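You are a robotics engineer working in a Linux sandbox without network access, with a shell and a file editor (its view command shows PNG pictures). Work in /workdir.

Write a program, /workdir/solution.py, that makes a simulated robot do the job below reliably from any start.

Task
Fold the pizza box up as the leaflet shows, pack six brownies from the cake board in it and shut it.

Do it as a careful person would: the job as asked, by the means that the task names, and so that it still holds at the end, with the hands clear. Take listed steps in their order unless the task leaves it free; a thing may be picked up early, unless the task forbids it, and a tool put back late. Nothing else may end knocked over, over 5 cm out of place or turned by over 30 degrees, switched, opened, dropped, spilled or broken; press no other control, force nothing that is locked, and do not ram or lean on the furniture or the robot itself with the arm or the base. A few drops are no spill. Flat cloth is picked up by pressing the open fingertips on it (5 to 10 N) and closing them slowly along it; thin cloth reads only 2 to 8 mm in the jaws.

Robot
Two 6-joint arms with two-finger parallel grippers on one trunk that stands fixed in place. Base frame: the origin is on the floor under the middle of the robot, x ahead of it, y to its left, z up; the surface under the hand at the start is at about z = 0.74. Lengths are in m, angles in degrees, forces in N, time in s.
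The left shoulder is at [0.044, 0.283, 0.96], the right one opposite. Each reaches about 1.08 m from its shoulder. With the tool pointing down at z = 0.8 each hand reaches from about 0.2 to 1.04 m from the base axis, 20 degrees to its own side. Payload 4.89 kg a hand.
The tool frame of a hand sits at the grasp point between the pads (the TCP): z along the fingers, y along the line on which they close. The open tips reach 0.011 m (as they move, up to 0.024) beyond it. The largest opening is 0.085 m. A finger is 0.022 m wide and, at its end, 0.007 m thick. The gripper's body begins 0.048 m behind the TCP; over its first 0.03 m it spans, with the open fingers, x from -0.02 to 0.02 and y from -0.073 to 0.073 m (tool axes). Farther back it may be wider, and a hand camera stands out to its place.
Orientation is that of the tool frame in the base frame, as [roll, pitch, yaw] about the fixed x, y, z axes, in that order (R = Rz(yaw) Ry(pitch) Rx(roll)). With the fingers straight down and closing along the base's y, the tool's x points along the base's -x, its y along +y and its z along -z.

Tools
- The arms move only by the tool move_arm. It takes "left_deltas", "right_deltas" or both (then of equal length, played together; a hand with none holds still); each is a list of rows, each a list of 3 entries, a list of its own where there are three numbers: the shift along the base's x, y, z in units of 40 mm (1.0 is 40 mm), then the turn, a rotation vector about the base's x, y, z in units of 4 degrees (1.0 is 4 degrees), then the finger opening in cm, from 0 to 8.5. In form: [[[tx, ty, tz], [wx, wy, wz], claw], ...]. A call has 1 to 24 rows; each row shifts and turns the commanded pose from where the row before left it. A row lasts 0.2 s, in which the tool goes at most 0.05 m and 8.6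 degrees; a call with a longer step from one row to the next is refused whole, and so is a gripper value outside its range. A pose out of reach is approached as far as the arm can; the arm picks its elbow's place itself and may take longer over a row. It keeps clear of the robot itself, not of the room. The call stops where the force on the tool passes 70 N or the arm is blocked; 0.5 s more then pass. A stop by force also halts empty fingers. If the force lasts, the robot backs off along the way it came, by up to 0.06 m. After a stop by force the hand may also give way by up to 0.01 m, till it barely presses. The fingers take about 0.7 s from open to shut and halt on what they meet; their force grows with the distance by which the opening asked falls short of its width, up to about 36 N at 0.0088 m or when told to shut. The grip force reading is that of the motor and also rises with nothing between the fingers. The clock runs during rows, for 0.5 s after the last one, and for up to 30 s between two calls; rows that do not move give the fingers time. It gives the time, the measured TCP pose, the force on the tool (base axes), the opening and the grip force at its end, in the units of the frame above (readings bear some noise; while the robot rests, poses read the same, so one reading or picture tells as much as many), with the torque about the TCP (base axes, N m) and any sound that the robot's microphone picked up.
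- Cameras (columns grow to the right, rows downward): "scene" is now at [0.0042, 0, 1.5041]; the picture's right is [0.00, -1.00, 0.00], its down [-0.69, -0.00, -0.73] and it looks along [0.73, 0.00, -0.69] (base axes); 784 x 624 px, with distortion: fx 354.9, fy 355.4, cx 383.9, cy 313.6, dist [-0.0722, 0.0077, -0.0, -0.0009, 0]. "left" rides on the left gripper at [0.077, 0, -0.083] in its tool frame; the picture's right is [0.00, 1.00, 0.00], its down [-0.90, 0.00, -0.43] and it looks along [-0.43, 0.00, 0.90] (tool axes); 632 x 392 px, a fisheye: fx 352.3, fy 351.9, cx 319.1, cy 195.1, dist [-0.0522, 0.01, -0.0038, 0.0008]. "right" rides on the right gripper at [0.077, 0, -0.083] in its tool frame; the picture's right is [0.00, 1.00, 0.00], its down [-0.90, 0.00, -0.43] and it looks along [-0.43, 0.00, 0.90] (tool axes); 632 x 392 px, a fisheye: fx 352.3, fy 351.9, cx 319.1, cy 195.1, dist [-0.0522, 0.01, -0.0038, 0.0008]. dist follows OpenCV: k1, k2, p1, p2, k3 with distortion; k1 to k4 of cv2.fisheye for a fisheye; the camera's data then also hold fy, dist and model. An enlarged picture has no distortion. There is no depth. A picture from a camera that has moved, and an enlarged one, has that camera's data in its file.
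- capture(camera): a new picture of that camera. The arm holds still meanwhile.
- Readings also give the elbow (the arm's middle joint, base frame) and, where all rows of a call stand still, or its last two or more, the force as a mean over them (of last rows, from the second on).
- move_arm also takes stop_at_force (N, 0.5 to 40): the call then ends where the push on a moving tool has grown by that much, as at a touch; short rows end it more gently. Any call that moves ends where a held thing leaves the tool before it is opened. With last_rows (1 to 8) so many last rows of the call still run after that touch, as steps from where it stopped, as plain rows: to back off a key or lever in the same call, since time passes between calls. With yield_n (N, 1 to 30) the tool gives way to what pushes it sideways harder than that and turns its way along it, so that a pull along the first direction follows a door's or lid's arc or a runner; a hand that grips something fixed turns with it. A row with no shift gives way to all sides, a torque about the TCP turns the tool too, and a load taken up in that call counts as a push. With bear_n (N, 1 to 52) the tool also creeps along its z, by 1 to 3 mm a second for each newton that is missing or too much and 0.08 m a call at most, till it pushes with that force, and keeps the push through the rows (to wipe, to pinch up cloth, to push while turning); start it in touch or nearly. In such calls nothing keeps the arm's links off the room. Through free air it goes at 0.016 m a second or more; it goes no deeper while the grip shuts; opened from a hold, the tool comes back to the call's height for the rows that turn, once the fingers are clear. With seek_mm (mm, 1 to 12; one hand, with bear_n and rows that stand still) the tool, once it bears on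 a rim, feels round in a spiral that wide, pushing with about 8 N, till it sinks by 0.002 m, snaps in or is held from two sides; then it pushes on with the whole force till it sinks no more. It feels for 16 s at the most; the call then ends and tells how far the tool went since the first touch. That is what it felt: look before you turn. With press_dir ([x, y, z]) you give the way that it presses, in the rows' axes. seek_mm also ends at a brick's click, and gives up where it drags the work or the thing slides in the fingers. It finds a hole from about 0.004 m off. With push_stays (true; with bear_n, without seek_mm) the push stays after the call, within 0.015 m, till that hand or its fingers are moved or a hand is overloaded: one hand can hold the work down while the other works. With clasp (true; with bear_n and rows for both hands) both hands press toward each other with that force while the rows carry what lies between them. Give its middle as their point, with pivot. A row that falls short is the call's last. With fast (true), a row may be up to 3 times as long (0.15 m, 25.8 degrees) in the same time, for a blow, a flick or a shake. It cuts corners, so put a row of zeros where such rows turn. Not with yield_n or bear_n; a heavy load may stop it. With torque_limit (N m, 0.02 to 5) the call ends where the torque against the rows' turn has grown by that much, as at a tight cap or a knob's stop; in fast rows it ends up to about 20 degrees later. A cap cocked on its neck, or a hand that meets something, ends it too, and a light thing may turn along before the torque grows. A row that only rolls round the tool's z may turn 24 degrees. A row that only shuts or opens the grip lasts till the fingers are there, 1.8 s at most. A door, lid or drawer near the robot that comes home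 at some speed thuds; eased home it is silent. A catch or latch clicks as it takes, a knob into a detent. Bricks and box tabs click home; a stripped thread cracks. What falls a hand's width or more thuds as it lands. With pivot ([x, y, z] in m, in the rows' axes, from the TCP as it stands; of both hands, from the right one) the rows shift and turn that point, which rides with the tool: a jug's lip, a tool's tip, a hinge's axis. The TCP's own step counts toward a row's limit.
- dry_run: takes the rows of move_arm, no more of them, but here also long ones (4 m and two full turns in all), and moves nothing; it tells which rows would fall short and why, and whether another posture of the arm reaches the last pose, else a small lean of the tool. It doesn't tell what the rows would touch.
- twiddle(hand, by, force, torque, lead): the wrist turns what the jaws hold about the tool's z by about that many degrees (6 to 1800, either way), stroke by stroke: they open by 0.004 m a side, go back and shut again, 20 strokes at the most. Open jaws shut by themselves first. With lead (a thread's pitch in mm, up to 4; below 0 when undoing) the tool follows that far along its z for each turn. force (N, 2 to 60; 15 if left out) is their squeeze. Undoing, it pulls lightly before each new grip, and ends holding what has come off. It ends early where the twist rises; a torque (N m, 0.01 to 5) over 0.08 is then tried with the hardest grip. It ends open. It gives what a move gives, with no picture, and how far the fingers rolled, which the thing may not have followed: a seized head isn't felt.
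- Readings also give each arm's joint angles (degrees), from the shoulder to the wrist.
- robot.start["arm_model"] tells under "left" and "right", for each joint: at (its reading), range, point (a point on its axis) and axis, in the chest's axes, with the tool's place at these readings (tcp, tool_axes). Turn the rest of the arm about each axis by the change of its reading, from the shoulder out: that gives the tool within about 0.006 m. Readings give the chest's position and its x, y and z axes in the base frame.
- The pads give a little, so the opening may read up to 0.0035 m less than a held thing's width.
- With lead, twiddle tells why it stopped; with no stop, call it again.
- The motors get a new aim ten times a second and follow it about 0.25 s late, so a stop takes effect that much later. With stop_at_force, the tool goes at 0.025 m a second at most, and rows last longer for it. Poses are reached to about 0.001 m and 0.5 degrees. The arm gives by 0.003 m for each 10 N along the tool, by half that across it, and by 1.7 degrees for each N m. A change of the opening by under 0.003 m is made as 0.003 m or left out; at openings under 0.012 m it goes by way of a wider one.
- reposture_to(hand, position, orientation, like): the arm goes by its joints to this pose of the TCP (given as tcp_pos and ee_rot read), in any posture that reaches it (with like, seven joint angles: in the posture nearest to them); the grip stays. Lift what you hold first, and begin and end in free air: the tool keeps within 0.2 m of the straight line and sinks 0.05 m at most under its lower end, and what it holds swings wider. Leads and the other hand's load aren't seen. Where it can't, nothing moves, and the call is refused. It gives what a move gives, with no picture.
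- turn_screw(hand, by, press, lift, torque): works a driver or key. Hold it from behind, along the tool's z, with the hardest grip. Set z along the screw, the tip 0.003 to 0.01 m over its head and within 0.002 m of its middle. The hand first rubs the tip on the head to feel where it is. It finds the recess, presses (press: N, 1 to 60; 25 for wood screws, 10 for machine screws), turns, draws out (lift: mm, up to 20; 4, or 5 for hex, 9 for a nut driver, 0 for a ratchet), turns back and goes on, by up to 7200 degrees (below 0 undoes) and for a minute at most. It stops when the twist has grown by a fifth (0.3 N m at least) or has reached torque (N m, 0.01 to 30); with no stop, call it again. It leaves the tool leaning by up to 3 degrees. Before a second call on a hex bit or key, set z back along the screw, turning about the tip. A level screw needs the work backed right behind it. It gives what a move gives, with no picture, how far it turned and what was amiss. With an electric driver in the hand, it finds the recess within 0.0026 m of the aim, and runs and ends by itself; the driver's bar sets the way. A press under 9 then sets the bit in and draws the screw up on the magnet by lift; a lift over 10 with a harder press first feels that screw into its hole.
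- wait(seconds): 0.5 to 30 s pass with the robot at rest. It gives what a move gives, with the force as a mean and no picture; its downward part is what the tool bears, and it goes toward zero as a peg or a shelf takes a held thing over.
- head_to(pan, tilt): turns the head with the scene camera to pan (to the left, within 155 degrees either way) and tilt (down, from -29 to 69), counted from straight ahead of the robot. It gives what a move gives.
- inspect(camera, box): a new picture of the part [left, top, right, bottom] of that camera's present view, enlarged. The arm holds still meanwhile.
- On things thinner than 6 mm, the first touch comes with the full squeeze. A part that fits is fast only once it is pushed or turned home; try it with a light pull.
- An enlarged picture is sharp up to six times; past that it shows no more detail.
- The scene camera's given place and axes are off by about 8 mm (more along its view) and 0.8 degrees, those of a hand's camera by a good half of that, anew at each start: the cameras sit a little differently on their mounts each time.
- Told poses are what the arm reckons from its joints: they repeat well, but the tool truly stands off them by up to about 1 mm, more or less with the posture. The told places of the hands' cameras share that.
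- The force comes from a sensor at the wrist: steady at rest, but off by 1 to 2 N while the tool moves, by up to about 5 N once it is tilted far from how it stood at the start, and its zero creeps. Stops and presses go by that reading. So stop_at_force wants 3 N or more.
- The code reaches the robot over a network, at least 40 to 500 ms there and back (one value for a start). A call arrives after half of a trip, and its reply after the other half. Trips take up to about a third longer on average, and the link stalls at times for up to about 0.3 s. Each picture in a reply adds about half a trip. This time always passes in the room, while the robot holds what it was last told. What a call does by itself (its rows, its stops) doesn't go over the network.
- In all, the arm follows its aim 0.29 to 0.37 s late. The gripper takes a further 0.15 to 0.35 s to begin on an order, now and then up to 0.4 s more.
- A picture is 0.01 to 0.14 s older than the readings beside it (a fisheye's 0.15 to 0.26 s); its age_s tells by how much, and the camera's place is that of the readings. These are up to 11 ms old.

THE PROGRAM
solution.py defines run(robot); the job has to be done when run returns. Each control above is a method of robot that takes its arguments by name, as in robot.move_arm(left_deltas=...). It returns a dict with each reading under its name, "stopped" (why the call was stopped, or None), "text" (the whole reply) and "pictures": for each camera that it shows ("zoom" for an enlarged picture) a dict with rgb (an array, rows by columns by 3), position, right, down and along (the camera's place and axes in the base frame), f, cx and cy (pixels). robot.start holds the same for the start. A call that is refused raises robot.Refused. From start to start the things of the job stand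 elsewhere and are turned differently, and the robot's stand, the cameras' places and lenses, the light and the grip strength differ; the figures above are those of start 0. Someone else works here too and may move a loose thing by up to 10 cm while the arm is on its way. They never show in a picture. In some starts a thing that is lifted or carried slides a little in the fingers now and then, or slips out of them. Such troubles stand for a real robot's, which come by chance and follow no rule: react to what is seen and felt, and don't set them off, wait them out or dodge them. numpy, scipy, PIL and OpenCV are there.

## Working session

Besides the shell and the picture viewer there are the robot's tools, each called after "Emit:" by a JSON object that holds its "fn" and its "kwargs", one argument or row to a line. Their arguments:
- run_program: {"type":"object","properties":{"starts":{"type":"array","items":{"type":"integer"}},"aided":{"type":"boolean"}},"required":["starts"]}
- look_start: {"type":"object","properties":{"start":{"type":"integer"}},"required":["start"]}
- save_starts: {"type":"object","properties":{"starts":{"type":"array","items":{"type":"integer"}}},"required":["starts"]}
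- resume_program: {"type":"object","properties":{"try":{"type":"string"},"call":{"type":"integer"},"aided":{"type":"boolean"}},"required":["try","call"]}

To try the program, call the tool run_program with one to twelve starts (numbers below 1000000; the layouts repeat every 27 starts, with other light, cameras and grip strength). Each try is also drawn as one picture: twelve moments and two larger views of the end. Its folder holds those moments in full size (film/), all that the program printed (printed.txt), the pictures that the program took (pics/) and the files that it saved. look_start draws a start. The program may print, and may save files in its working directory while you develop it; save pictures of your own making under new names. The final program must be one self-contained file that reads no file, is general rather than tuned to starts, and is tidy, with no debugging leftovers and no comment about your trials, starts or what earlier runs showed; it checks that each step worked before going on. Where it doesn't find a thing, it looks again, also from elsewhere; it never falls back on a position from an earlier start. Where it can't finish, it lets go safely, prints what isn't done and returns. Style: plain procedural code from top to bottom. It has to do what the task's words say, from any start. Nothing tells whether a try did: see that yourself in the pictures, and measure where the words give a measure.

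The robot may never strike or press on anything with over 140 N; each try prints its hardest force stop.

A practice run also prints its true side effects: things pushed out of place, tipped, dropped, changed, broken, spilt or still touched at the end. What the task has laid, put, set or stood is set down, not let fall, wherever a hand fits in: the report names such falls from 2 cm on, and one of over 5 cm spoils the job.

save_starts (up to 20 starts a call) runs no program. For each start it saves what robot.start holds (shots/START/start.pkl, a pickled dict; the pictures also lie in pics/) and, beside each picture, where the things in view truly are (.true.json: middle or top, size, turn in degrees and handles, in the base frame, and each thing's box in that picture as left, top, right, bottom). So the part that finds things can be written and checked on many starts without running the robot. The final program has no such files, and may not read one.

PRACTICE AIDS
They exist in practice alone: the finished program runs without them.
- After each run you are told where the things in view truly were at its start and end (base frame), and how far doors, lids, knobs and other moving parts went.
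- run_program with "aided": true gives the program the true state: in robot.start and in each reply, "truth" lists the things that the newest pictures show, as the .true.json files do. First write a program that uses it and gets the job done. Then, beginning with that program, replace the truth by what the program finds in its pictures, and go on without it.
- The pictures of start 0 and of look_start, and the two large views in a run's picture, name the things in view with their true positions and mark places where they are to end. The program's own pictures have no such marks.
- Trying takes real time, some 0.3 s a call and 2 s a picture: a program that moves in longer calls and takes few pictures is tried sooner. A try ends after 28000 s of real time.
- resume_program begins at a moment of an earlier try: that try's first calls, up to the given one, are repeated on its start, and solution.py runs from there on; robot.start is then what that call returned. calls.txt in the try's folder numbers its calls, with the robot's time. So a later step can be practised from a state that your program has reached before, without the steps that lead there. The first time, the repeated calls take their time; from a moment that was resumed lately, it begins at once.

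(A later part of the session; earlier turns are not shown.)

View /workdir/leaf.png

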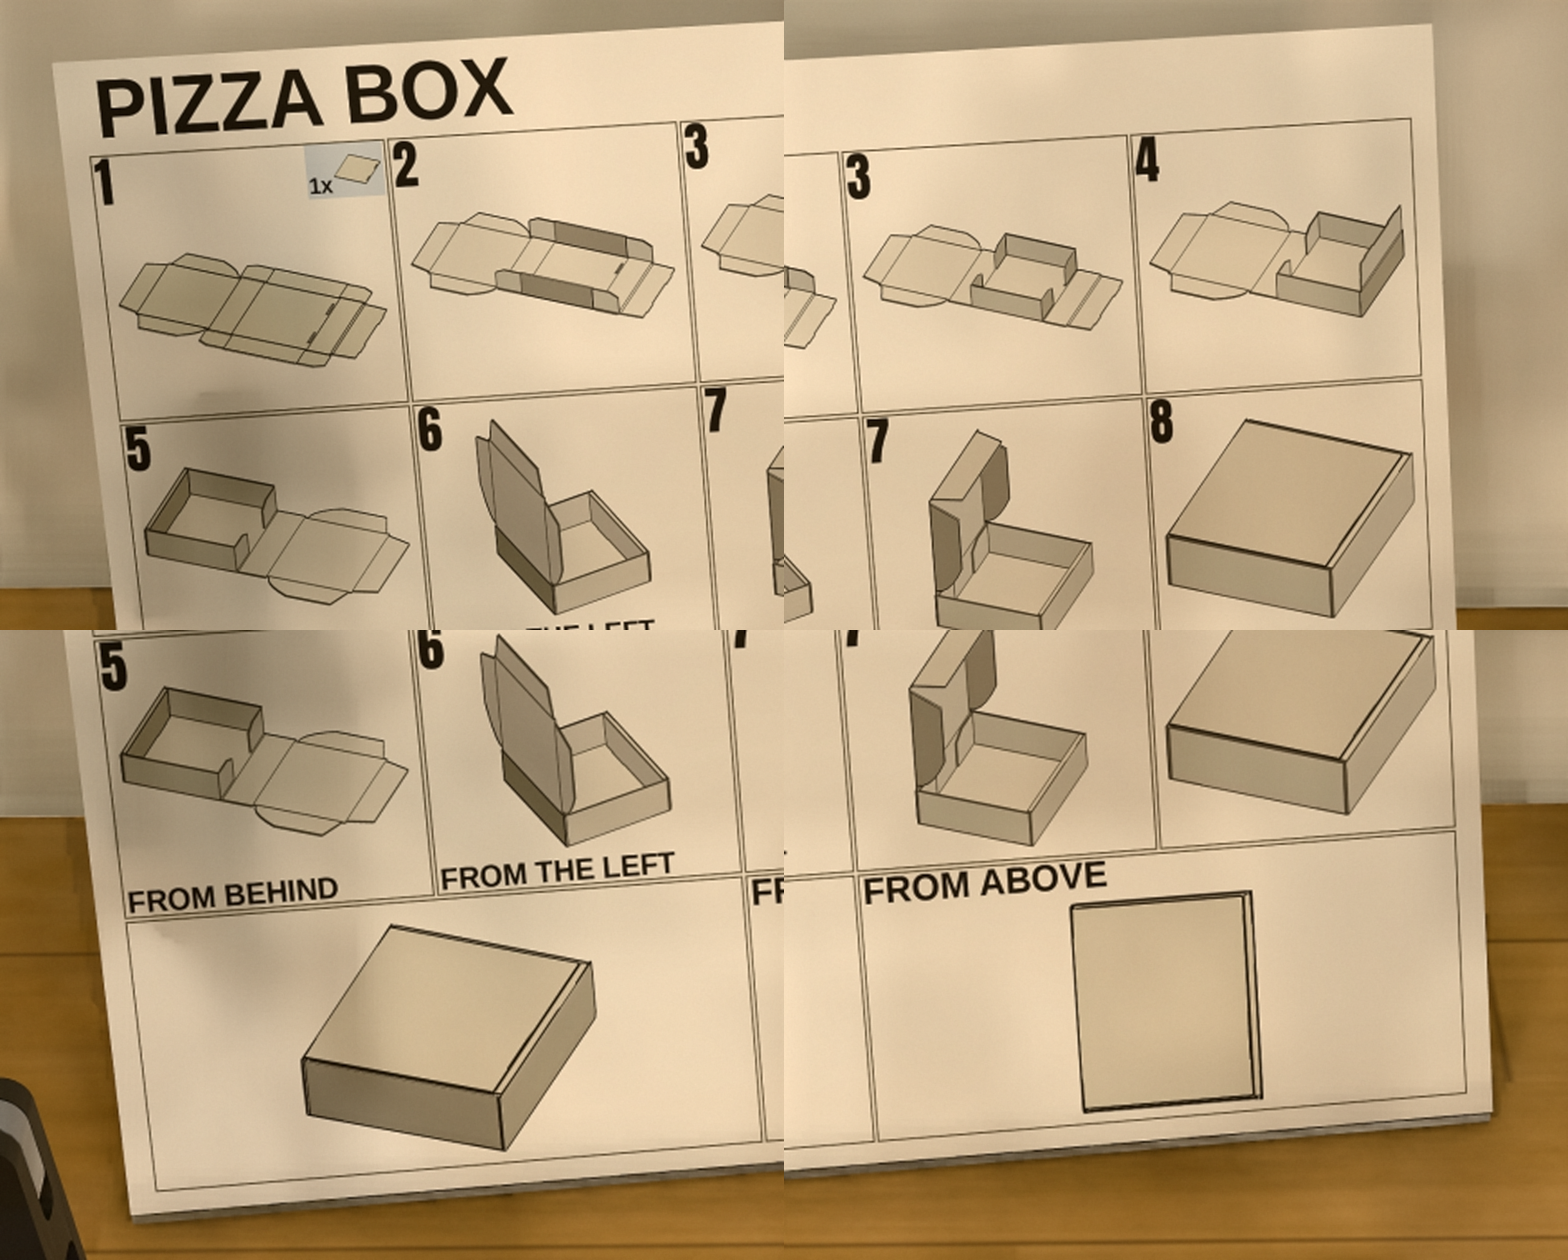

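View /workdir/all0.png

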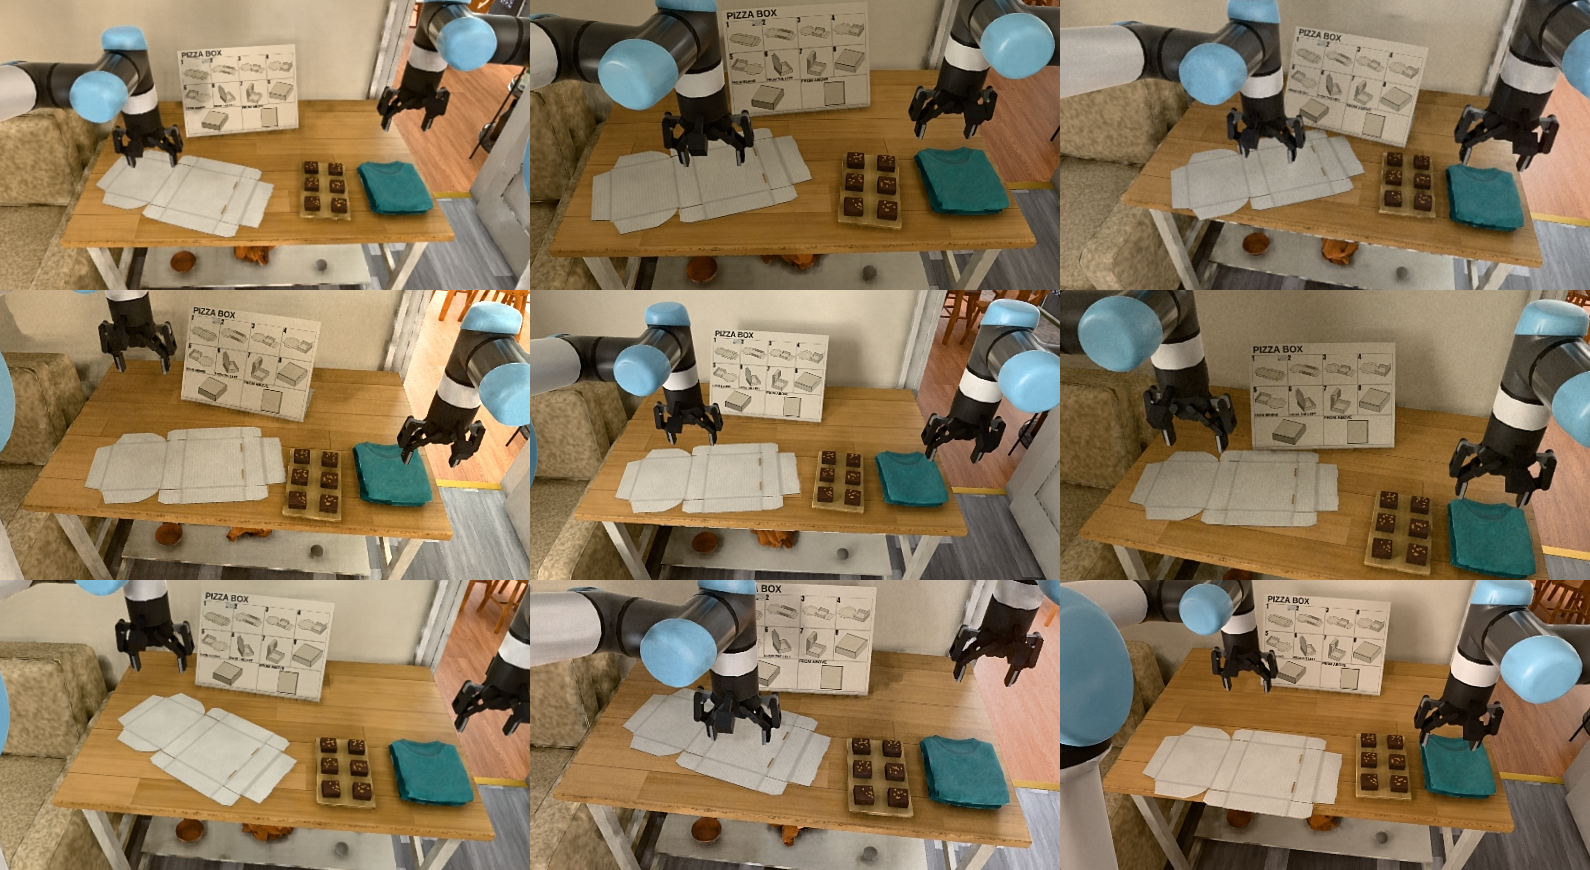

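View /workdir/all1.png

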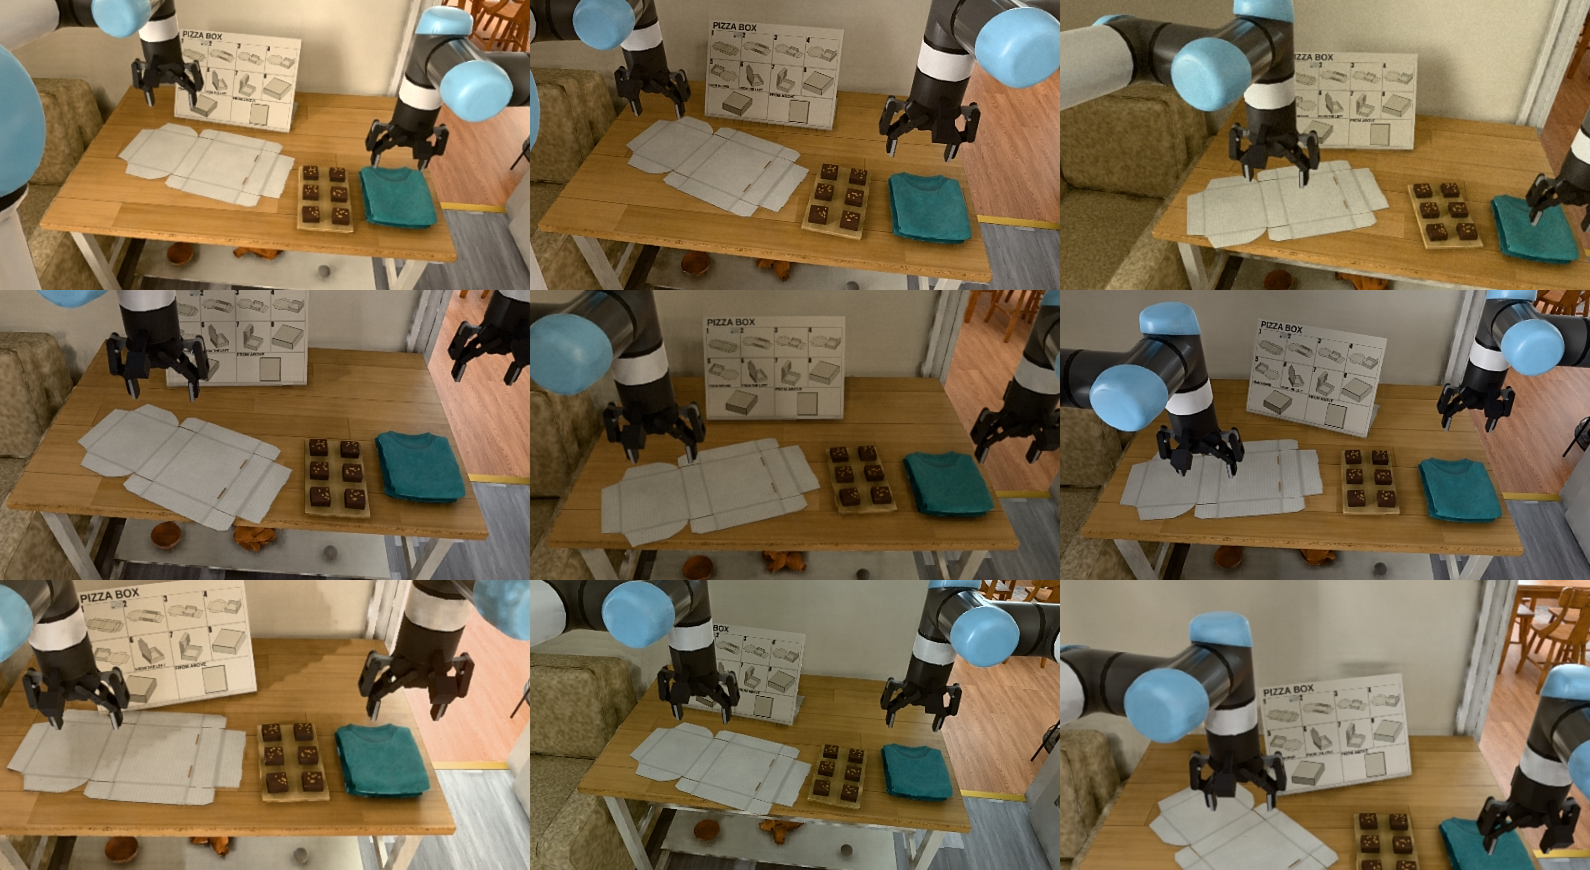

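View /workdir/all2.png

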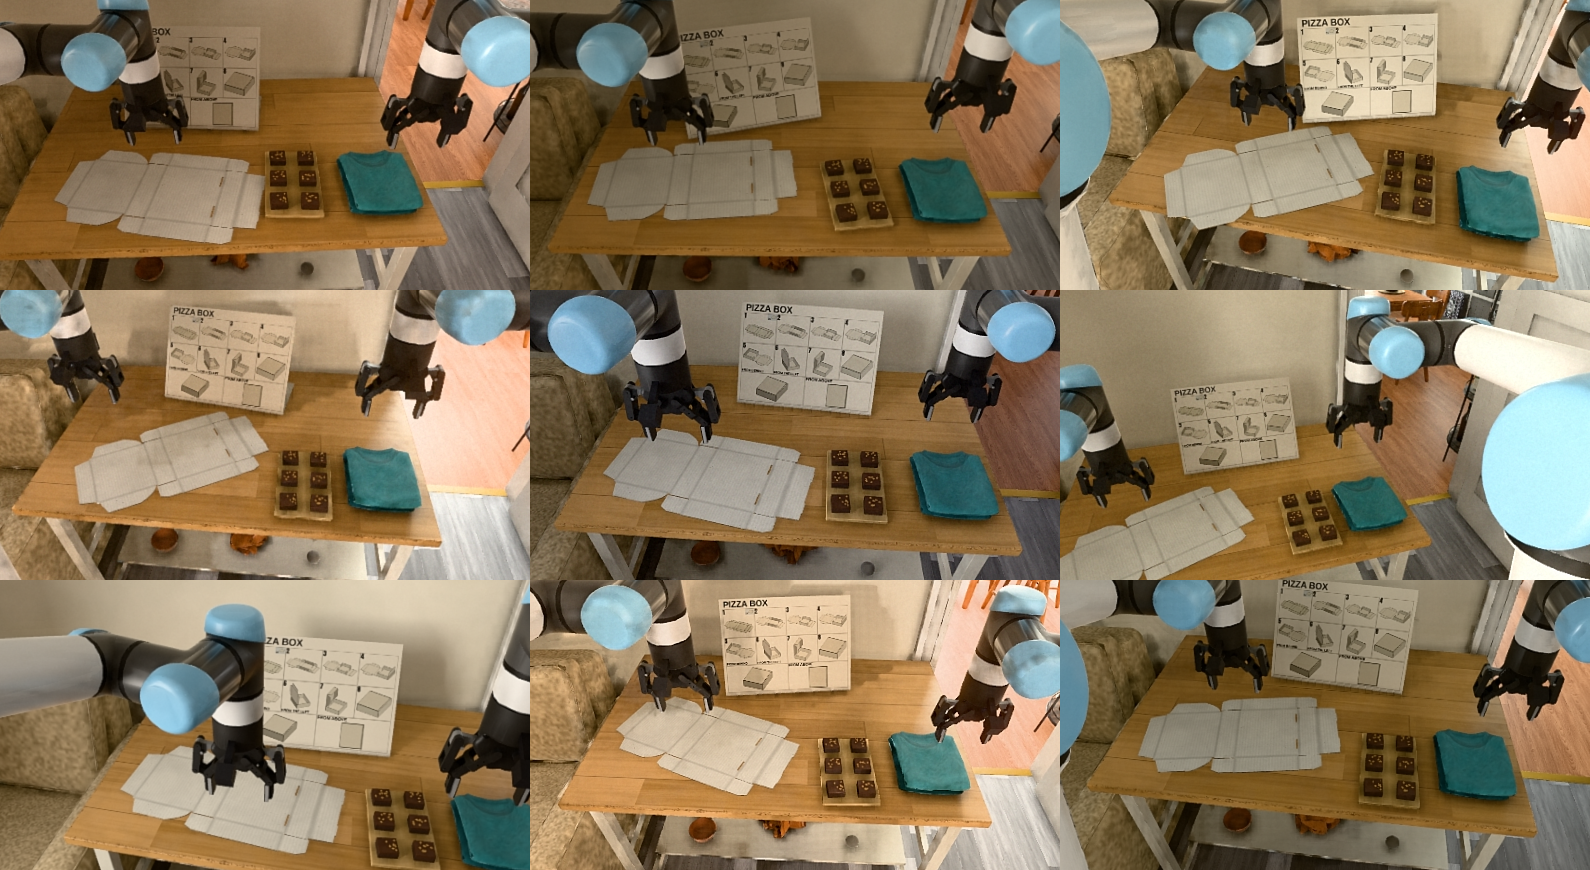

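```bash
cd /workdir; mkdir -p dev; python3 - <<'E'
import json,glob,collections,pickle,numpy as np
names=collections.Counter()
for s in range(27):
    T={}
    for c in ('scene','left','right'):
        t=json.load(open(f'/workdir/shots/{s}/pics/000_{c}.true.json'))['things']
        for x in t: names[x['name']]+=1; T.setdefault(x['name'],x)
    d=pickle.load(open(f'shots/{s}/start.pkl','rb'))
    cb=T.get('cake board')
    print(s,T['pizza box']['centre'][:2],T['pizza box']['yaw'],cb and (cb['centre'],cb['size'],cb['yaw']),d['left_tcp_pos'],d['right_tcp_pos'],d['head pan, tilt'],round(d['pictures']['scene']['f']),round(d['pictures']['left']['f']))
print(names)
E
cat > dev/cam.py <<'E'
import numpy as np, cv2, json
from PIL import Image
def load(path):
    p=json.load(open(path.replace('.png','.json')))
    p={k:(np.array(v) if isinstance(v,list) else v) for k,v in p.items()}
    p['rgb']=np.array(Image.open(path).convert('RGB'))
    return p
def project(p,P):
    P=np.asarray(P,float); d=P-p['position']
    x,y,z=d@p['right'],d@p['down'],d@p['along']
    fy=p.get('fy',p['f'])
    m=p.get('model')
    if m=='fisheye':
        r=np.hypot(x,y)+1e-12; t=np.arctan2(r,z); k=p['dist']; t2=t*t
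        td=t*(1+t2*(k[0]+t2*(k[1]+t2*(k[2]+t2*k[3]))))
        a,b=x/r*td,y/r*td
    else:
        z=np.maximum(z,1e-3); a,b=x/z,y/z
        if m=='radial':
            k1,k2,p1,p2,k3=p['dist']; r2=a*a+b*b; g=1+r2*(k1+r2*(k2+r2*k3))
            a,b=a*g+2*p1*a*b+p2*(r2+2*a*a), b*g+p1*(r2+2*b*b)+2*p2*a*b
    return np.stack([p['f']*a+p['cx'],fy*b+p['cy']],-1)
def ortho(p,c,yaw,xr,yr,res,z):
    # picture: columns = -Y(box), rows = -X(box)
    X=np.arange(xr[1],xr[0],-res); Y=np.arange(yr[1],yr[0],-res)
    XX,YY=np.meshgrid(X,Y,indexing='ij'); a=np.radians(yaw)
    P=np.stack([c[0]+XX*np.cos(a)-YY*np.sin(a),c[1]+XX*np.sin(a)+YY*np.cos(a),np.full_like(XX,z)],-1)
    uv=project(p,P).astype(np.float32)
    return cv2.remap(p['rgb'],uv[...,0],uv[...,1],cv2.INTER_CUBIC)
E
cat > dev/lib.py <<'E'
import numpy as np, json, time
from scipy.spatial.transform import Rotation as Rot
np.set_printoptions(precision=4,suppress=True,linewidth=150)
class S: pass
def init(robot):
    S.robot=robot; S.last=robot.start
    S.cmd={}
    for h in ('left','right'):
        S.cmd[h]=[np.array(S.last[h+'_tcp_pos']),Rot.from_euler('xyz',S.last[h+'_ee_rot'],degrees=True).as_matrix(),min(8.5,S.last[h+'_grip_width']*100)]
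def pose(h,r=None):
    r=r or S.last
    return np.array(r[h+'_tcp_pos']),Rot.from_euler('xyz',r[h+'_ee_rot'],degrees=True).as_matrix()
E
cat > solution.py <<'E'
import numpy as np
def run(robot):
    r=robot.move_arm(left_deltas=[[[0.5,-0.3,0],[0,0,0],8.5]]*3)
    print(r['text']); print(r.keys()); print(r['pictures'].keys())
    r=robot.capture(camera='left'); print(r['text']); print(r.keys())
    r=robot.move_arm(left_deltas=[[[0,0,0],[0,0,0],0]]*3)
    print(r['text'])
    r=robot.capture(camera='left')
    r=robot.inspect(camera='scene',box=[230,220,350,320])
    r=robot.dry_run(left_deltas=[[[0,0,-3],[0,0,0],0],[[10,0,0],[0,0,0],0],[[-10,0,0],[0,20,0],0]])
    print(r)
    r=robot.wait(seconds=0.5); print(r['text'])
    r=robot.move_arm(left_deltas=[[[0,0,0],[0,0,0],8.5]]*3+[[[0,0,0.5],[0,0,0],8.5]]*4)
    for b in [[0,0,316,196],[316,0,632,196],[0,196,316,392],[316,196,632,392],[158,0,474,196]]:
        r=robot.inspect(camera='left',box=b)
    print([m for m in dir(robot) if not m.startswith('_')])
E
```

```text
0 [0.789, 0.133] -18.0 None [0.636, 0.218, 0.9897] [0.6708, -0.3596, 1.0594] [0.0, 43.4] 355 352
1 [0.798, 0.13] 15.0 ([0.722, -0.222, 0.745], [0.145, 0.24, 0.01], -100.0) [0.5487, 0.1143, 1.0065] [0.6136, -0.3102, 1.0061] [-0.7, 46.1] 424 352
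2 [0.821, 0.238] 27.0 None [0.5572, 0.2125, 1.0071] [0.5275, -0.1894, 1.0846] [11.0, 44.6] 386 352
3 [0.75, 0.19] 8.0 ([0.691, -0.09, 0.745], [0.145, 0.24, 0.01], -94.0) [0.6736, 0.2995, 1.0837] [0.5486, -0.2866, 0.9868] [4.6, 46.9] 379 352
4 [0.784, 0.187] 7.0 None [0.6383, 0.2389, 0.9928] [0.5558, -0.3184, 1.0403] [3.1, 43.8] 356 352
5 [0.81, 0.323] 11.0 ([0.722, -0.045, 0.745], [0.145, 0.24, 0.01], -91.0) [0.5271, 0.3308, 1.0878] [0.5384, -0.1571, 1.0526] [12.2, 40.0] 431 352
6 [0.77, 0.167] -30.0 ([0.724, -0.171, 0.745], [0.145, 0.24, 0.01], -90.0) [0.6606, 0.2571, 1.0798] [0.5836, -0.3807, 1.0401] [5.5, 46.2] 390 352
7 [0.785, 0.186] -14.0 None [0.5393, 0.153, 0.9897] [0.6732, -0.28, 1.0647] [6.8, 45.9] 419 352
8 [0.667, 0.219] -3.0 None [0.6957, 0.2538, 0.9946] [0.5303, -0.1815, 1.0238] [7.5, 46.8] 364 352
9 [0.837, 0.196] -13.0 ([0.72, -0.1, 0.745], [0.145, 0.24, 0.01], -90.0) [0.6723, 0.2721, 1.0645] [0.576, -0.213, 1.0092] [6.7, 44.9] 369 352
10 [0.83, 0.274] -21.0 None [0.6662, 0.3705, 1.0288] [0.5434, -0.1389, 1.0768] [7.9, 44.3] 403 352
11 [0.865, 0.185] 24.0 ([0.856, -0.172, 0.745], [0.145, 0.24, 0.01], -78.0) [0.5292, 0.1838, 1.0752] [0.6016, -0.3253, 0.993] [10.0, 39.1] 417 352
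12 [0.699, 0.172] -23.0 ([0.693, -0.144, 0.745], [0.145, 0.24, 0.01], -90.0) [0.5302, 0.1819, 1.0896] [0.639, -0.3542, 1.0792] [4.6, 47.5] 418 352
13 [0.805, 0.135] 18.0 ([0.813, -0.178, 0.745], [0.145, 0.24, 0.01], -85.0) [0.5218, 0.2052, 1.0703] [0.57, -0.38, 1.0296] [0.5, 42.1] 425 352
14 [0.772, 0.221] 9.0 ([0.765, -0.109, 0.745], [0.145, 0.24, 0.01], -89.0) [0.5121, 0.2297, 1.0097] [0.6768, -0.2913, 1.0095] [2.8, 44.2] 385 352
15 [0.767, 0.212] -4.0 None [0.5481, 0.2572, 1.0307] [0.5147, -0.2217, 1.0805] [-0.2, 45.4] 448 352
16 [0.794, 0.219] -14.0 ([0.801, -0.075, 0.745], [0.145, 0.24, 0.01], -98.0) [0.5675, 0.2263, 1.0893] [0.6363, -0.1902, 1.0633] [7.1, 42.9] 374 352
17 [0.728, 0.15] -46.0 None [0.5463, 0.1251, 1.065] [0.5005, -0.32, 1.0173] [0.7, 35.1] 438 352
18 [0.729, 0.154] -11.0 None [0.6523, 0.1818, 0.9896] [0.5552, -0.316, 1.0417] [-1.5, 45.2] 396 352
19 [0.793, 0.179] 5.0 None [0.6041, 0.2128, 1.0244] [0.5933, -0.3135, 1.0672] [0.5, 45.1] 411 352
20 [0.763, 0.224] 30.0 None [0.6305, 0.2393, 0.9922] [0.6689, -0.2779, 0.9983] [11.7, 46.6] 402 352
21 [0.819, 0.272] 29.0 None [0.6418, 0.4202, 1.0429] [0.5951, -0.1841, 1.0759] [5.8, 45.8] 383 352
22 [0.731, 0.206] -11.0 ([0.726, -0.105, 0.745], [0.145, 0.24, 0.01], -91.0) [0.5096, 0.2341, 1.0715] [0.6748, -0.2649, 1.0117] [4.4, 45.5] 415 352
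23 [0.834, 0.172] 20.0 None [0.6874, 0.2374, 0.9977] [0.6545, -0.2922, 1.085] [-15.2, 36.5] 356 352
24 [0.811, 0.152] -6.0 None [0.5425, 0.1406, 1.0084] [0.5164, -0.2184, 1.0887] [11.4, 38.9] 459 352
25 [0.786, 0.216] -21.0 ([0.705, -0.128, 0.745], [0.145, 0.24, 0.01], -88.0) [0.5835, 0.2301, 1.0418] [0.5876, -0.3322, 0.9821] [2.3, 46.1] 381 352
26 [0.799, 0.249] 10.0 None [0.653, 0.262, 1.0066] [0.6208, -0.2747, 1.0194] [7.0, 45.8] 402 352
Counter({'brownie': 486, 'folded teal t-shirt': 126, 'pizza box': 81, 'pizza box inside': 81, 'pizza box left side': 78, 'pizza box left back ear': 78, 'pizza box left front ear': 66, 'pizza box back wall': 60, 'pizza box left lid wing': 54, 'pizza box front wall': 51, 'cake board': 36, 'pizza box wall top': 27, 'pizza box lid': 21, 'pizza box inner wall': 18, 'pizza box right side': 6, 'pizza box right back ear': 6, 'pizza box right front ear': 6, 'pizza box lid flap': 6, 'pizza box right lid wing': 3})
```

Emit:
{"fn": "run_program", "kwargs": {
  "starts": [0]
}}

```text
start 0: the program ran to its end; ended at 12 s after 13 calls; force stops 0; side effects: none; picture: runs/004_start0/film.png
truly, at the start (base frame, m): pizza box middle [0.789, 0.133, 0.741], turned -18.0 degrees; brownie middle [0.786, -0.272, 0.76], turned -98.0 degrees; pizza box inside top [0.789, 0.134, 0.742], turned -18.0 degrees; brownie middle [0.795, -0.195, 0.76], turned -97.0 degrees; brownie middle [0.716, -0.185, 0.76], turned -93.0 degrees; brownie middle [0.874, -0.204, 0.76], turned -93.0 degrees; brownie middle [0.706, -0.263, 0.76], turned -99.0 degrees; brownie middle [0.865, -0.282, 0.76], turned -97.0 degrees; pizza box left side middle [0.672, 0.171, 0.741], turned to 0.0 degrees (shut 90.0, open 0.0); pizza box left back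 ear middle [0.707, 0.277, 0.741], turned to 0.0 degrees (shut 90.0, open 0.0); pizza box left front ear middle [0.638, 0.064, 0.741], turned to -0.0 degrees (shut 90.0, open 0.0); pizza box back wall middle [0.824, 0.239, 0.741], turned to -0.0 degrees (shut 90.0, open 0.0); pizza box left lid wing middle [0.751, 0.38, 0.741], turned to 0.0 degrees (shut 90.0, open 0.0); folded teal t-shirt middle [0.785, -0.449, 0.771], turned -89.0 degrees; pizza box front wall middle [0.754, 0.026, 0.741], turned to -0.0 degrees (shut 90.0, open 0.0); folded teal t-shirt middle [0.795, -0.445, 0.75], turned -91.0 degrees
truly, at the end (base frame, m): pizza box middle [0.789, 0.133, 0.741], turned -18.0 degrees; brownie middle [0.786, -0.272, 0.76], turned -98.0 degrees; pizza box inside top [0.789, 0.134, 0.742], turned -18.0 degrees; brownie middle [0.795, -0.195, 0.76], turned -97.0 degrees; brownie middle [0.716, -0.185, 0.76], turned -93.0 degrees; brownie middle [0.874, -0.204, 0.76], turned -93.0 degrees; brownie middle [0.706, -0.263, 0.76], turned -99.0 degrees; brownie middle [0.865, -0.282, 0.76], turned -97.0 degrees; folded teal t-shirt middle [0.785, -0.449, 0.771], turned -89.0 degrees; pizza box left side middle [0.672, 0.171, 0.741], turned to 0.0 degrees (shut 90.0, open 0.0); folded teal t-shirt middle [0.795, -0.445, 0.75], turned -91.0 degrees; pizza box left back ear middle [0.707, 0.277, 0.741], turned to 0.0 degrees (shut 90.0, open 0.0); pizza box left front ear middle [0.638, 0.064, 0.741], turned to -0.0 degrees (shut 90.0, open 0.0); pizza box back wall middle [0.824, 0.239, 0.741], turned to -0.0 degrees (shut 90.0, open 0.0); cake board middle [0.79, -0.234, 0.745], turned -97.0 degrees; pizza box front wall middle [0.754, 0.026, 0.741], turned to -0.0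 degrees (shut 90.0, open 0.0)
truly, parts that move: pizza box left side turns from 90 (shut) to 0 (open) degrees: 0 at the start, 0 to 0 on the way, 0 at the end; pizza box left back ear turns from 90 (shut) to 0 (open) degrees: 0 at the start, 0 to 0 on the way, 0 at the end; pizza box left front ear turns from 90 (shut) to 0 (open) degrees: -0 at the start, -0 to -0 on the way, -0 at the end; pizza box back wall turns from 90 (shut) to 0 (open) degrees: -0 at the start, -0 to -0 on the way, -0 at the end; pizza box left lid wing turns from 90 (shut) to 0 (open) degrees: 0 at the start, 0 to 0 on the way, 0 at the end; pizza box front wall turns from 90 (shut) to 0 (open) degrees: -0 at the start, -0 to -0 on the way, -0 at the end; pizza box wall top turns from 90 (shut) to 0 (open) degrees: -0 at the start, -0 to -0 on the way, -0 at the end
e_rot', 'left_ft_force', 'left_moment', 'left_grip_width', 'left_finger_force', 'left_joint angles', 'left_elbow', 'right_tcp_pos', 'right_ee_rot', 'right_ft_force', 'right_moment', 'right_grip_width', 'right_finger_force', 'right_joint angles', 'right_elbow', "left joints allow a turn about the tool's z of", 'chest position', 'chest axes', 'head pan, tilt', 'pictures'])
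dict_keys([])
taken
dict_keys(['stopped', 'text', 'taken', 'pictures'])
clock: 4.3
left_tcp_pos: [0.6963, 0.1813, 0.9896]
left_ee_rot: [-180.0, 0.0, -180.0]
left_ft_force: [-0.5, 0.4, 0.1]
left_mean force: [-0.53, 0.23, 0.07]
left_moment: [-0.06, -0.07, 0.0]
left_grip_width: 0.0
left_finger_force: 27.7
left_joint angles: [9.2, 26.5, 0.0, 79.6, 106.1, 90.0, 9.2]
left_elbow: [0.2461, 0.3829, 1.3402]
right_tcp_pos: [0.6708, -0.3596, 1.0594]
right_ee_rot: [-179.8, 0.1, -179.9]
right_ft_force: [0.0, 0.3, -0.2]
right_mean force: [0.22, 0.39, 0.12]
right_moment: [-0.05, 0.0, -0.02]
right_grip_width: 0.0853
right_finger_force: 0.1
right_joint angles: [-6.9, 15.4, 0.0, 84.7, 100.1, 90.2, -7.0]
right_elbow: [0.173, -0.4269, 1.3699]
left joints allow a turn about the tool's z of: [180.0, -160.0]
chest position: [0.0, -0.0, 0.9601]
chest axes: [[1.0, 0.0, 0.0], [0.0, 1.0, 0.0], [0.0, 0.0, 1.0]]
head pan, tilt: [0.0, 43.4]
{'stopped': None, 'text': 'left hand would fall short: row 2, 3 (row 2: joint 3 at its end (1 is at the shoulder); short by 0.154 m and 0.0 degrees; no clear posture reaches the last pose from here)', 'left hand would fall short': 'row 2, 3 (row 2: joint 3 at its end (1 is at the shoulder); short by 0.154 m and 0.0 degrees; no clear posture reaches the last pose from here)', 'pictures': {}}
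clock: 6.7
left_tcp_pos: [0.6963, 0.1813, 0.9896]
left_ee_rot: [-180.0, 0.0, -180.0]
left_ft_force: [-0.6, 0.2, 0.2]
left_mean force: [-0.54, 0.32, 0.1]
left_moment: [-0.03, -0.09, 0.0]
left_grip_width: 0.0
left_finger_force: 27.8
left_joint angles: [9.2, 26.5, 0.0, 79.6, 106.1, 90.0, 9.2]
left_elbow: [0.2461, 0.3829, 1.3402]
right_tcp_pos: [0.6708, -0.3596, 1.0594]
right_ee_rot: [-179.8, 0.1, -179.9]
right_ft_force: [0.1, 0.3, 0.0]
right_mean force: [0.21, 0.38, 0.09]
right_moment: [-0.04, 0.01, -0.02]
right_grip_width: 0.0853
right_finger_force: 0.2
right_joint angles: [-6.9, 15.4, 0.0, 84.7, 100.1, 90.2, -7.0]
right_elbow: [0.173, -0.4269, 1.3699]
chest position: [0.0, -0.0, 0.9601]
chest axes: [[1.0, 0.0, 0.0], [0.0, 1.0, 0.0], [0.0, 0.0, 1.0]]
head pan, tilt: [0.0, 43.4]
['Refused', 'start']
```

```bash
cd /workdir; ls runs/004_start0/pics | grep png | tr '\n' ' '; python3 - <<'E'
import json,glob,collections,pickle,numpy as np
D=collections.defaultdict(list)
for s in range(27):
    t=json.load(open(f'/workdir/shots/{s}/pics/000_scene.true.json'))['things']
    b=[x for x in t if x['name']=='pizza box'][0]
    parts=[x for x in t if 'pivot' in x]
    # refine yaw from the pivots
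    a=np.radians(b['yaw']); R=np.array([[np.cos(a),np.sin(a),0],[-np.sin(a),np.cos(a),0],[0,0,1]])
    for x in parts:
        c=R@(np.array(x['centre'])-b['centre']); p=R@(np.array(x['pivot'])-b['centre']); ax=R@x['axis']
        h=R@(np.array(x['handles'][0])-b['centre']) if 'handles' in x else np.zeros(3)
        D[x['name']].append(np.r_[c[:2],p,ax,h[:2],x['shut_open']])
np.set_printoptions(precision=4,suppress=True,linewidth=170)
for k,v in D.items(): print(k,len(v),np.mean(v,0))
import sys; sys.path.insert(0,'dev')
from cam import *
p=load('runs/004_start0/pics/001_left.png')
o=ortho(p,[0.789,0.133],-18,[-0.17,0.17],[-0.22,0.38],0.0004,0.742)
Image.fromarray(o).save('o.png')
E
```

```text
000_left.png 000_right.png 000_scene.png 002_left.png 004_left.png 005_zoom.png 010_zoom.png 011_zoom.png 013_zoom.png 014_zoom.png 015_zoom.png pizza box left side 26 [-0.1227  0.0001 -0.0964  0.0002  0.     -0.0004  0.9999  0.      0.      0.     90.      0.    ]
pizza box left back ear 26 [-0.1224  0.1114 -0.1232  0.0828  0.      0.9999  0.0003 -0.0004 -0.1118  0.1335 90.      0.    ]
pizza box left front ear 22 [-0.1224 -0.1118 -0.1232 -0.0825  0.     -0.9997 -0.0002  0.0005 -0.1118 -0.1346 90.      0.    ]
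pizza box back wall 20 [-0.0002  0.1121 -0.      0.0856  0.      1.      0.0012  0.      0.      0.     90.      0.    ]
pizza box left lid wing 18 [-0.1127  0.2233 -0.0922  0.2199  0.0001  0.      1.      0.0011 -0.1291  0.2356 90.      0.    ]
pizza box front wall 17 [-0.     -0.112   0.     -0.0856  0.     -0.9997 -0.002   0.      0.      0.     90.      0.    ]
pizza box lid 7 [-0.0004  0.2196 -0.0003  0.138   0.      1.      0.0013  0.      0.      0.     90.      0.    ]
pizza box wall top 9 [-0.0002 -0.141  -0.0001 -0.138   0.     -0.9995 -0.0019  0.      0.      0.     90.      0.    ]
pizza box inner wall 6 [ 0.0001 -0.1697 -0.     -0.1437  0.     -0.9983  0.0001  0.     -0.0002 -0.1875 90.      0.    ]
pizza box right side 2 [ 0.1227  0.0004  0.0969  0.0008  0.      0.0064 -0.9995  0.      0.      0.     90.      0.    ]
pizza box right back ear 2 [ 0.1213  0.1119  0.1228  0.0833  0.      1.0002  0.0052  0.      0.1175  0.134  90.      0.    ]
pizza box right front ear 2 [ 0.1234 -0.111   0.1238 -0.0815  0.     -0.9989 -0.0114  0.      0.1187 -0.1338 90.      0.    ]
pizza box lid flap 2 [-0.0013  0.3225 -0.0009  0.3003  0.      0.999   0.0024  0.     -0.0012  0.3373 90.      0.    ]
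pizza box right lid wing 1 [ 0.1116  0.224   0.0913  0.2204  0.      0.0068 -0.9985  0.      0.1287  0.2362 90.      0.    ]Traceback (most recent call last):
  File "<stdin>", line 17, in <module>
  File "/workdir/dev/cam.py", line 4, in load
    p=json.load(open(path.replace('.png','.json')))
                ~~~~^^^^^^^^^^^^^^^^^^^^^^^^^^^^^^
FileNotFoundError: [Errno 2] No such file or directory: 'runs/004_start0/pics/001_left.json'
```

View /workdir/o.png

```text
The path /workdir/o.png does not exist. Please provide a valid path.
```

```bash
cd /workdir; python3 - <<'E'
import sys; sys.path.insert(0,'dev')
from cam import *
p=load('runs/004_start0/pics/004_left.png')
o=ortho(p,[0.789,0.133],-18,[-0.17,0.17],[-0.22,0.38],0.0004,0.742)
Image.fromarray(o).save('o.png')
E
```

```text
(no output)
```

View /workdir/o.png

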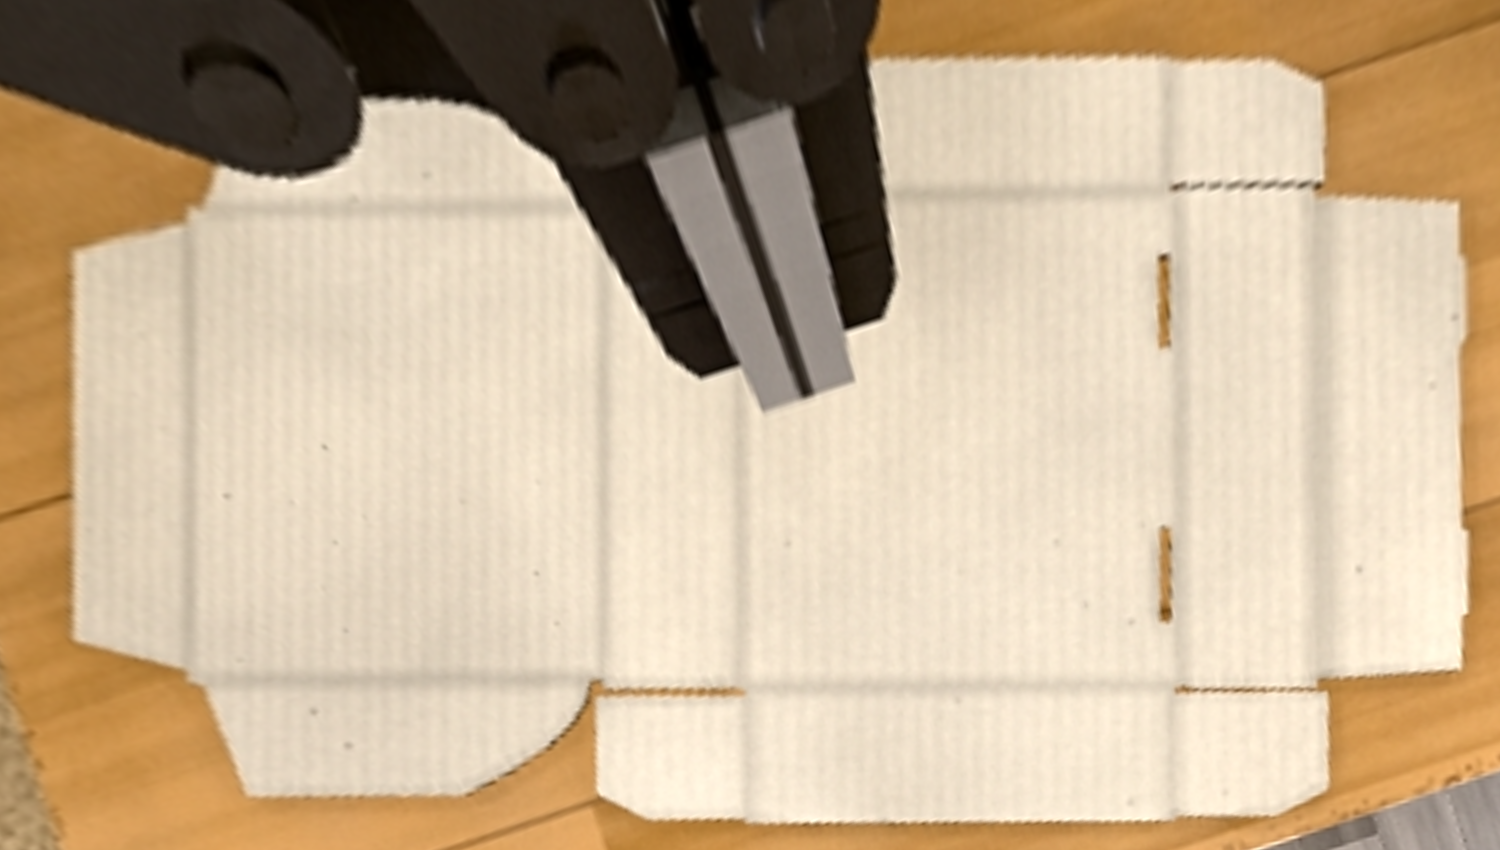

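View /workdir/runs/004_start0/pics/005_zoom.png

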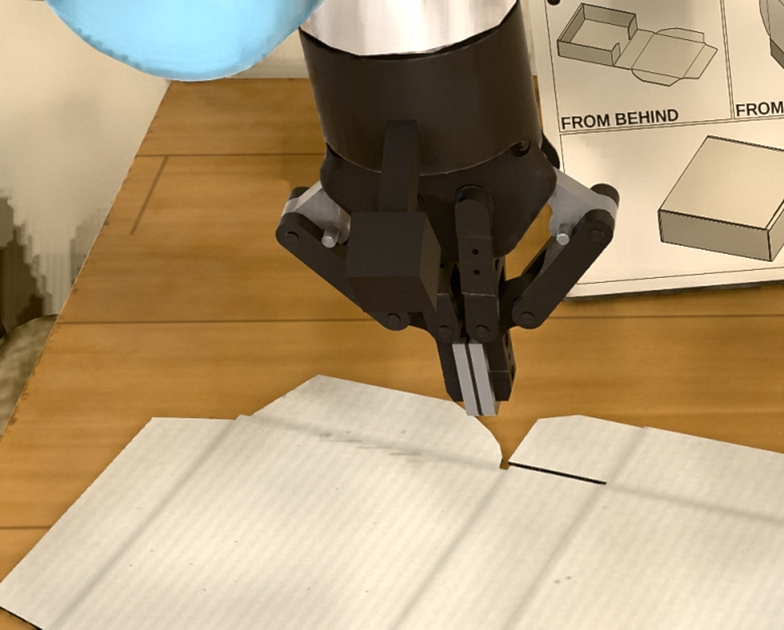

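```bash
cd /workdir; cat > dev/lib.py <<'E'
import numpy as np, json, time
from scipy.spatial.transform import Rotation as Rot
np.set_printoptions(precision=4,suppress=True,linewidth=150)
HANDS=('left','right')
class S: pass
def unit(v):
    v=np.asarray(v,float); return v/np.linalg.norm(v)
def rot(axis,deg): return Rot.from_rotvec(unit(axis)*np.radians(deg)).as_matrix()
EX,EY,EZ=np.eye(3)
def tool(z,y):
    z=unit(z); y=np.asarray(y,float); y=unit(y-z*(y@z)); return np.column_stack([np.cross(y,z),y,z])
def pose(h,r=None):
    r=r or S.last
    return np.array(r[h+'_tcp_pos']),Rot.from_euler('xyz',r[h+'_ee_rot'],degrees=True).as_matrix()
def init(robot):
    S.robot=robot; S.last=robot.start
    if 'left_tcp_pos' not in S.last: S.last=robot.wait(seconds=0.5)
    S.cmd={}
    for h in HANDS: S.cmd[h]=[*pose(h),min(8.5,max(0,S.last[h+'_grip_width']*100))]
def sync(h): S.cmd[h][:2]=pose(h)
def move(left=None,right=None,step=0.04,turn=8.0,**opt):
    W={h:w for h,w in (('left',left),('right',right)) if w is not None}
    W={h:(w if isinstance(w,list) else [w]) for h,w in W.items()}
    n=max(len(w) for w in W.values()); rows={h:[] for h in W}
    for i in range(n):
        seg={}; k=1
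        for h,w in W.items():
            p,R,c=w[min(i,len(w)-1)]; p0,R0,c0=S.cmd[h]
            p=p0 if p is None else np.array(p,float); R=R0 if R is None else R; c=c0 if c is None else c
            v=np.degrees(Rot.from_matrix(R@R0.T).as_rotvec())
            seg[h]=(p-p0,v,c0,c); S.cmd[h]=[p,R,c]
            k=max(k,int(np.ceil(max(np.linalg.norm(p-p0)/step,np.linalg.norm(v)/turn)-1e-6)))
        for h,(d,v,c0,c) in seg.items():
            rows[h]+=[[(d/k/0.04).tolist(),(v/k/4).tolist(),float(c)] for j in range(k)]
    N=len(next(iter(rows.values())))
    for a in range(0,N,24):
        r=S.robot.move_arm(**{h+'_deltas':x[a:a+24] for h,x in rows.items()},**opt); S.last=r
        if r['stopped']:
            print('  stopped:',r['stopped'])
            for h in W: sync(h)
            break
    if 'bear_n' in opt:
        for h in W: sync(h)
    return r
def things(r): return {t['name'].replace('pizza box ',''):t for t in r.get('truth',[])}
def boxframe(r):
    T=things(r); b=T['pizza box']; c=np.array(b['centre']); a=np.radians(b['yaw'])
    A=[];B=[]
    for n,q in {'left side':(-0.0964,0),'back wall':(0,0.0856),'front wall':(0,-0.0856),'pizza box':(0,0),'lid':(0,0.138)}.items():
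        if n in T and (n!='lid' or abs(T[n]['now'])<1): A.append(q); B.append(T[n].get('pivot',T[n]['centre'])[:2])
    A=np.array(A)@[1,1j];B=np.array(B)@[1,1j]
    e=np.sum((B-B.mean())*np.conj(A-A.mean()))+0.02*np.exp(1j*a); e/=abs(e); o=B.mean()-e*A.mean()
    S.o=np.array([o.real,o.imag,0.74]); S.B=rot(EZ,np.degrees(np.angle(e))); print('box',S.o,np.degrees(np.angle(e)))
def W(*p): return S.o+S.B@np.array(p if len(p)==3 else p[0],float)
def rep(tag,h):
    p,R=pose(h); r=S.last
    print(tag,h,'p',S.B.T@(p-S.o)*1000,'err',(p-S.cmd[h][0])*1000,'F',S.B.T@r[h+'_ft_force'],'w',r[h+'_grip_width'],r[h+'_finger_force'],r.get('sound',''))
def zoom(c=None,half=0.2,cam='scene',tag=''):
    from cam import project
    c=W(0,0,0.02) if c is None else c
    if not hasattr(S,'scene'): S.scene=S.robot.capture(camera='scene')['pictures']['scene']
    p=S.scene; u=project(p,c); s=half*p['f']/np.linalg.norm(c-p['position'])
    r=S.robot.inspect(camera='scene',box=[int(u[0]-s),int(u[1]-s*0.8),int(u[0]+s),int(u[1]+s*0.8)])
    T=things(r)
    print('ZOOM',tag,{n:t['now'] for n,t in T.items() if 'now' in t},[T['pizza box'][k] for k in ('centre','yaw','tilt')] if 'pizza box' in T else '')
    return r
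E
cat > dev/build.py <<'E'
import sys,re
src=''.join(open('/workdir/dev/'+f).read()+'\n' for f in ['cam.py','lib.py'])+open(sys.argv[1]).read()
src=re.sub(r'^ *from (cam|lib) import .*\n','',src,flags=re.M)
open('/workdir/solution.py','w').write(src)
E
cat > dev/sheet.py <<'E'
import sys,glob
from PIL import Image,ImageDraw
run=sorted(glob.glob('/workdir/runs/*'))[-1] if sys.argv[1]=='last' else glob.glob('/workdir/runs/'+sys.argv[1]+'*')[0]
pat=sys.argv[2] if len(sys.argv)>2 else 'zoom'
fs=[f for f in sorted(glob.glob(run+'/pics/*.png')) if any(x in f.split('/')[-1] for x in pat.split(','))]
if len(sys.argv)>3: fs=eval('fs['+sys.argv[3]+']')
w=int(sys.argv[4]) if len(sys.argv)>4 else 392
n=min(len(fs),max(1,1568//w)); h=int(w*0.8)
M=Image.new('RGB',(n*w,((len(fs)+n-1)//n)*h))
for i,f in enumerate(fs):
    m=Image.open(f).convert('RGB'); m.thumbnail((w,h)); ImageDraw.Draw(m).text((3,3),f.split('/')[-1][:-4],fill=(255,0,0)); M.paste(m,((i%n)*w,(i//n)*h))
M.save('/workdir/o.jpg',quality=88); print(run,len(fs))
E
cat > dev/e1.py <<'E'
def run(robot):
    init(robot); boxframe(robot.start); B=S.B
    RL=B@rot(EX,-25)@tool(-EZ,EY)
    RR=B@tool(-EZ,EY)
    move(left=(W(0.02,0.06,0.12),RL,0),right=(W(-0.165,-0.2,0.2),RR,0))
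    move(left=(W(0.02,0.07,0.035),RL,0),right=(W(-0.165,-0.04,0.035),RR,0))
    rep('a','left');rep('a','right')
    r=move(left=(W(0.02,0.07,0.01),RL,0),step=0.002,stop_at_force=4); rep('touch','left'); print(r['text'][:200])
    r=move(left=[(None,None,0)]*5,bear_n=15,push_stays=True); rep('bear','left'); print([k for k in r if not k.startswith(('left','right'))])
    r=move(right=(W(-0.165,-0.04,0.01),RR,0),step=0.002,stop_at_force=4); rep('touch','right')
    for i in range(5):
        move(right=(S.cmd['right'][0]+[0,0,0.0004],None,0)); rep('up','right')
        if S.last['right_ft_force'][2]<0.7: break
    zoom()
    p=S.cmd['right'][0]
    r=move(right=(p+B@[0.012,0,0],None,0),step=0.0006,stop_at_force=4); rep('edge','right'); rep('edge','left')
    p=S.cmd['right'][0]; r0=0.0526
    for a0 in range(0,60,10):
        move(right=[(p+B@[r0*(1-np.cos(np.radians(a))),0,r0*np.sin(np.radians(a))],None,0) for a in np.linspace(a0,a0+10,5)[1:]]); rep('arc%d'%(a0+10),'right')
        if a0 in (0,20,50): zoom()
    move(right=(S.cmd['right'][0]+B@[-0.05,0,0],None,0)); zoom()
    robot.wait(seconds=10); zoom()
E
python3 dev/build.py dev/e1.py
```

```text
(no output)
```

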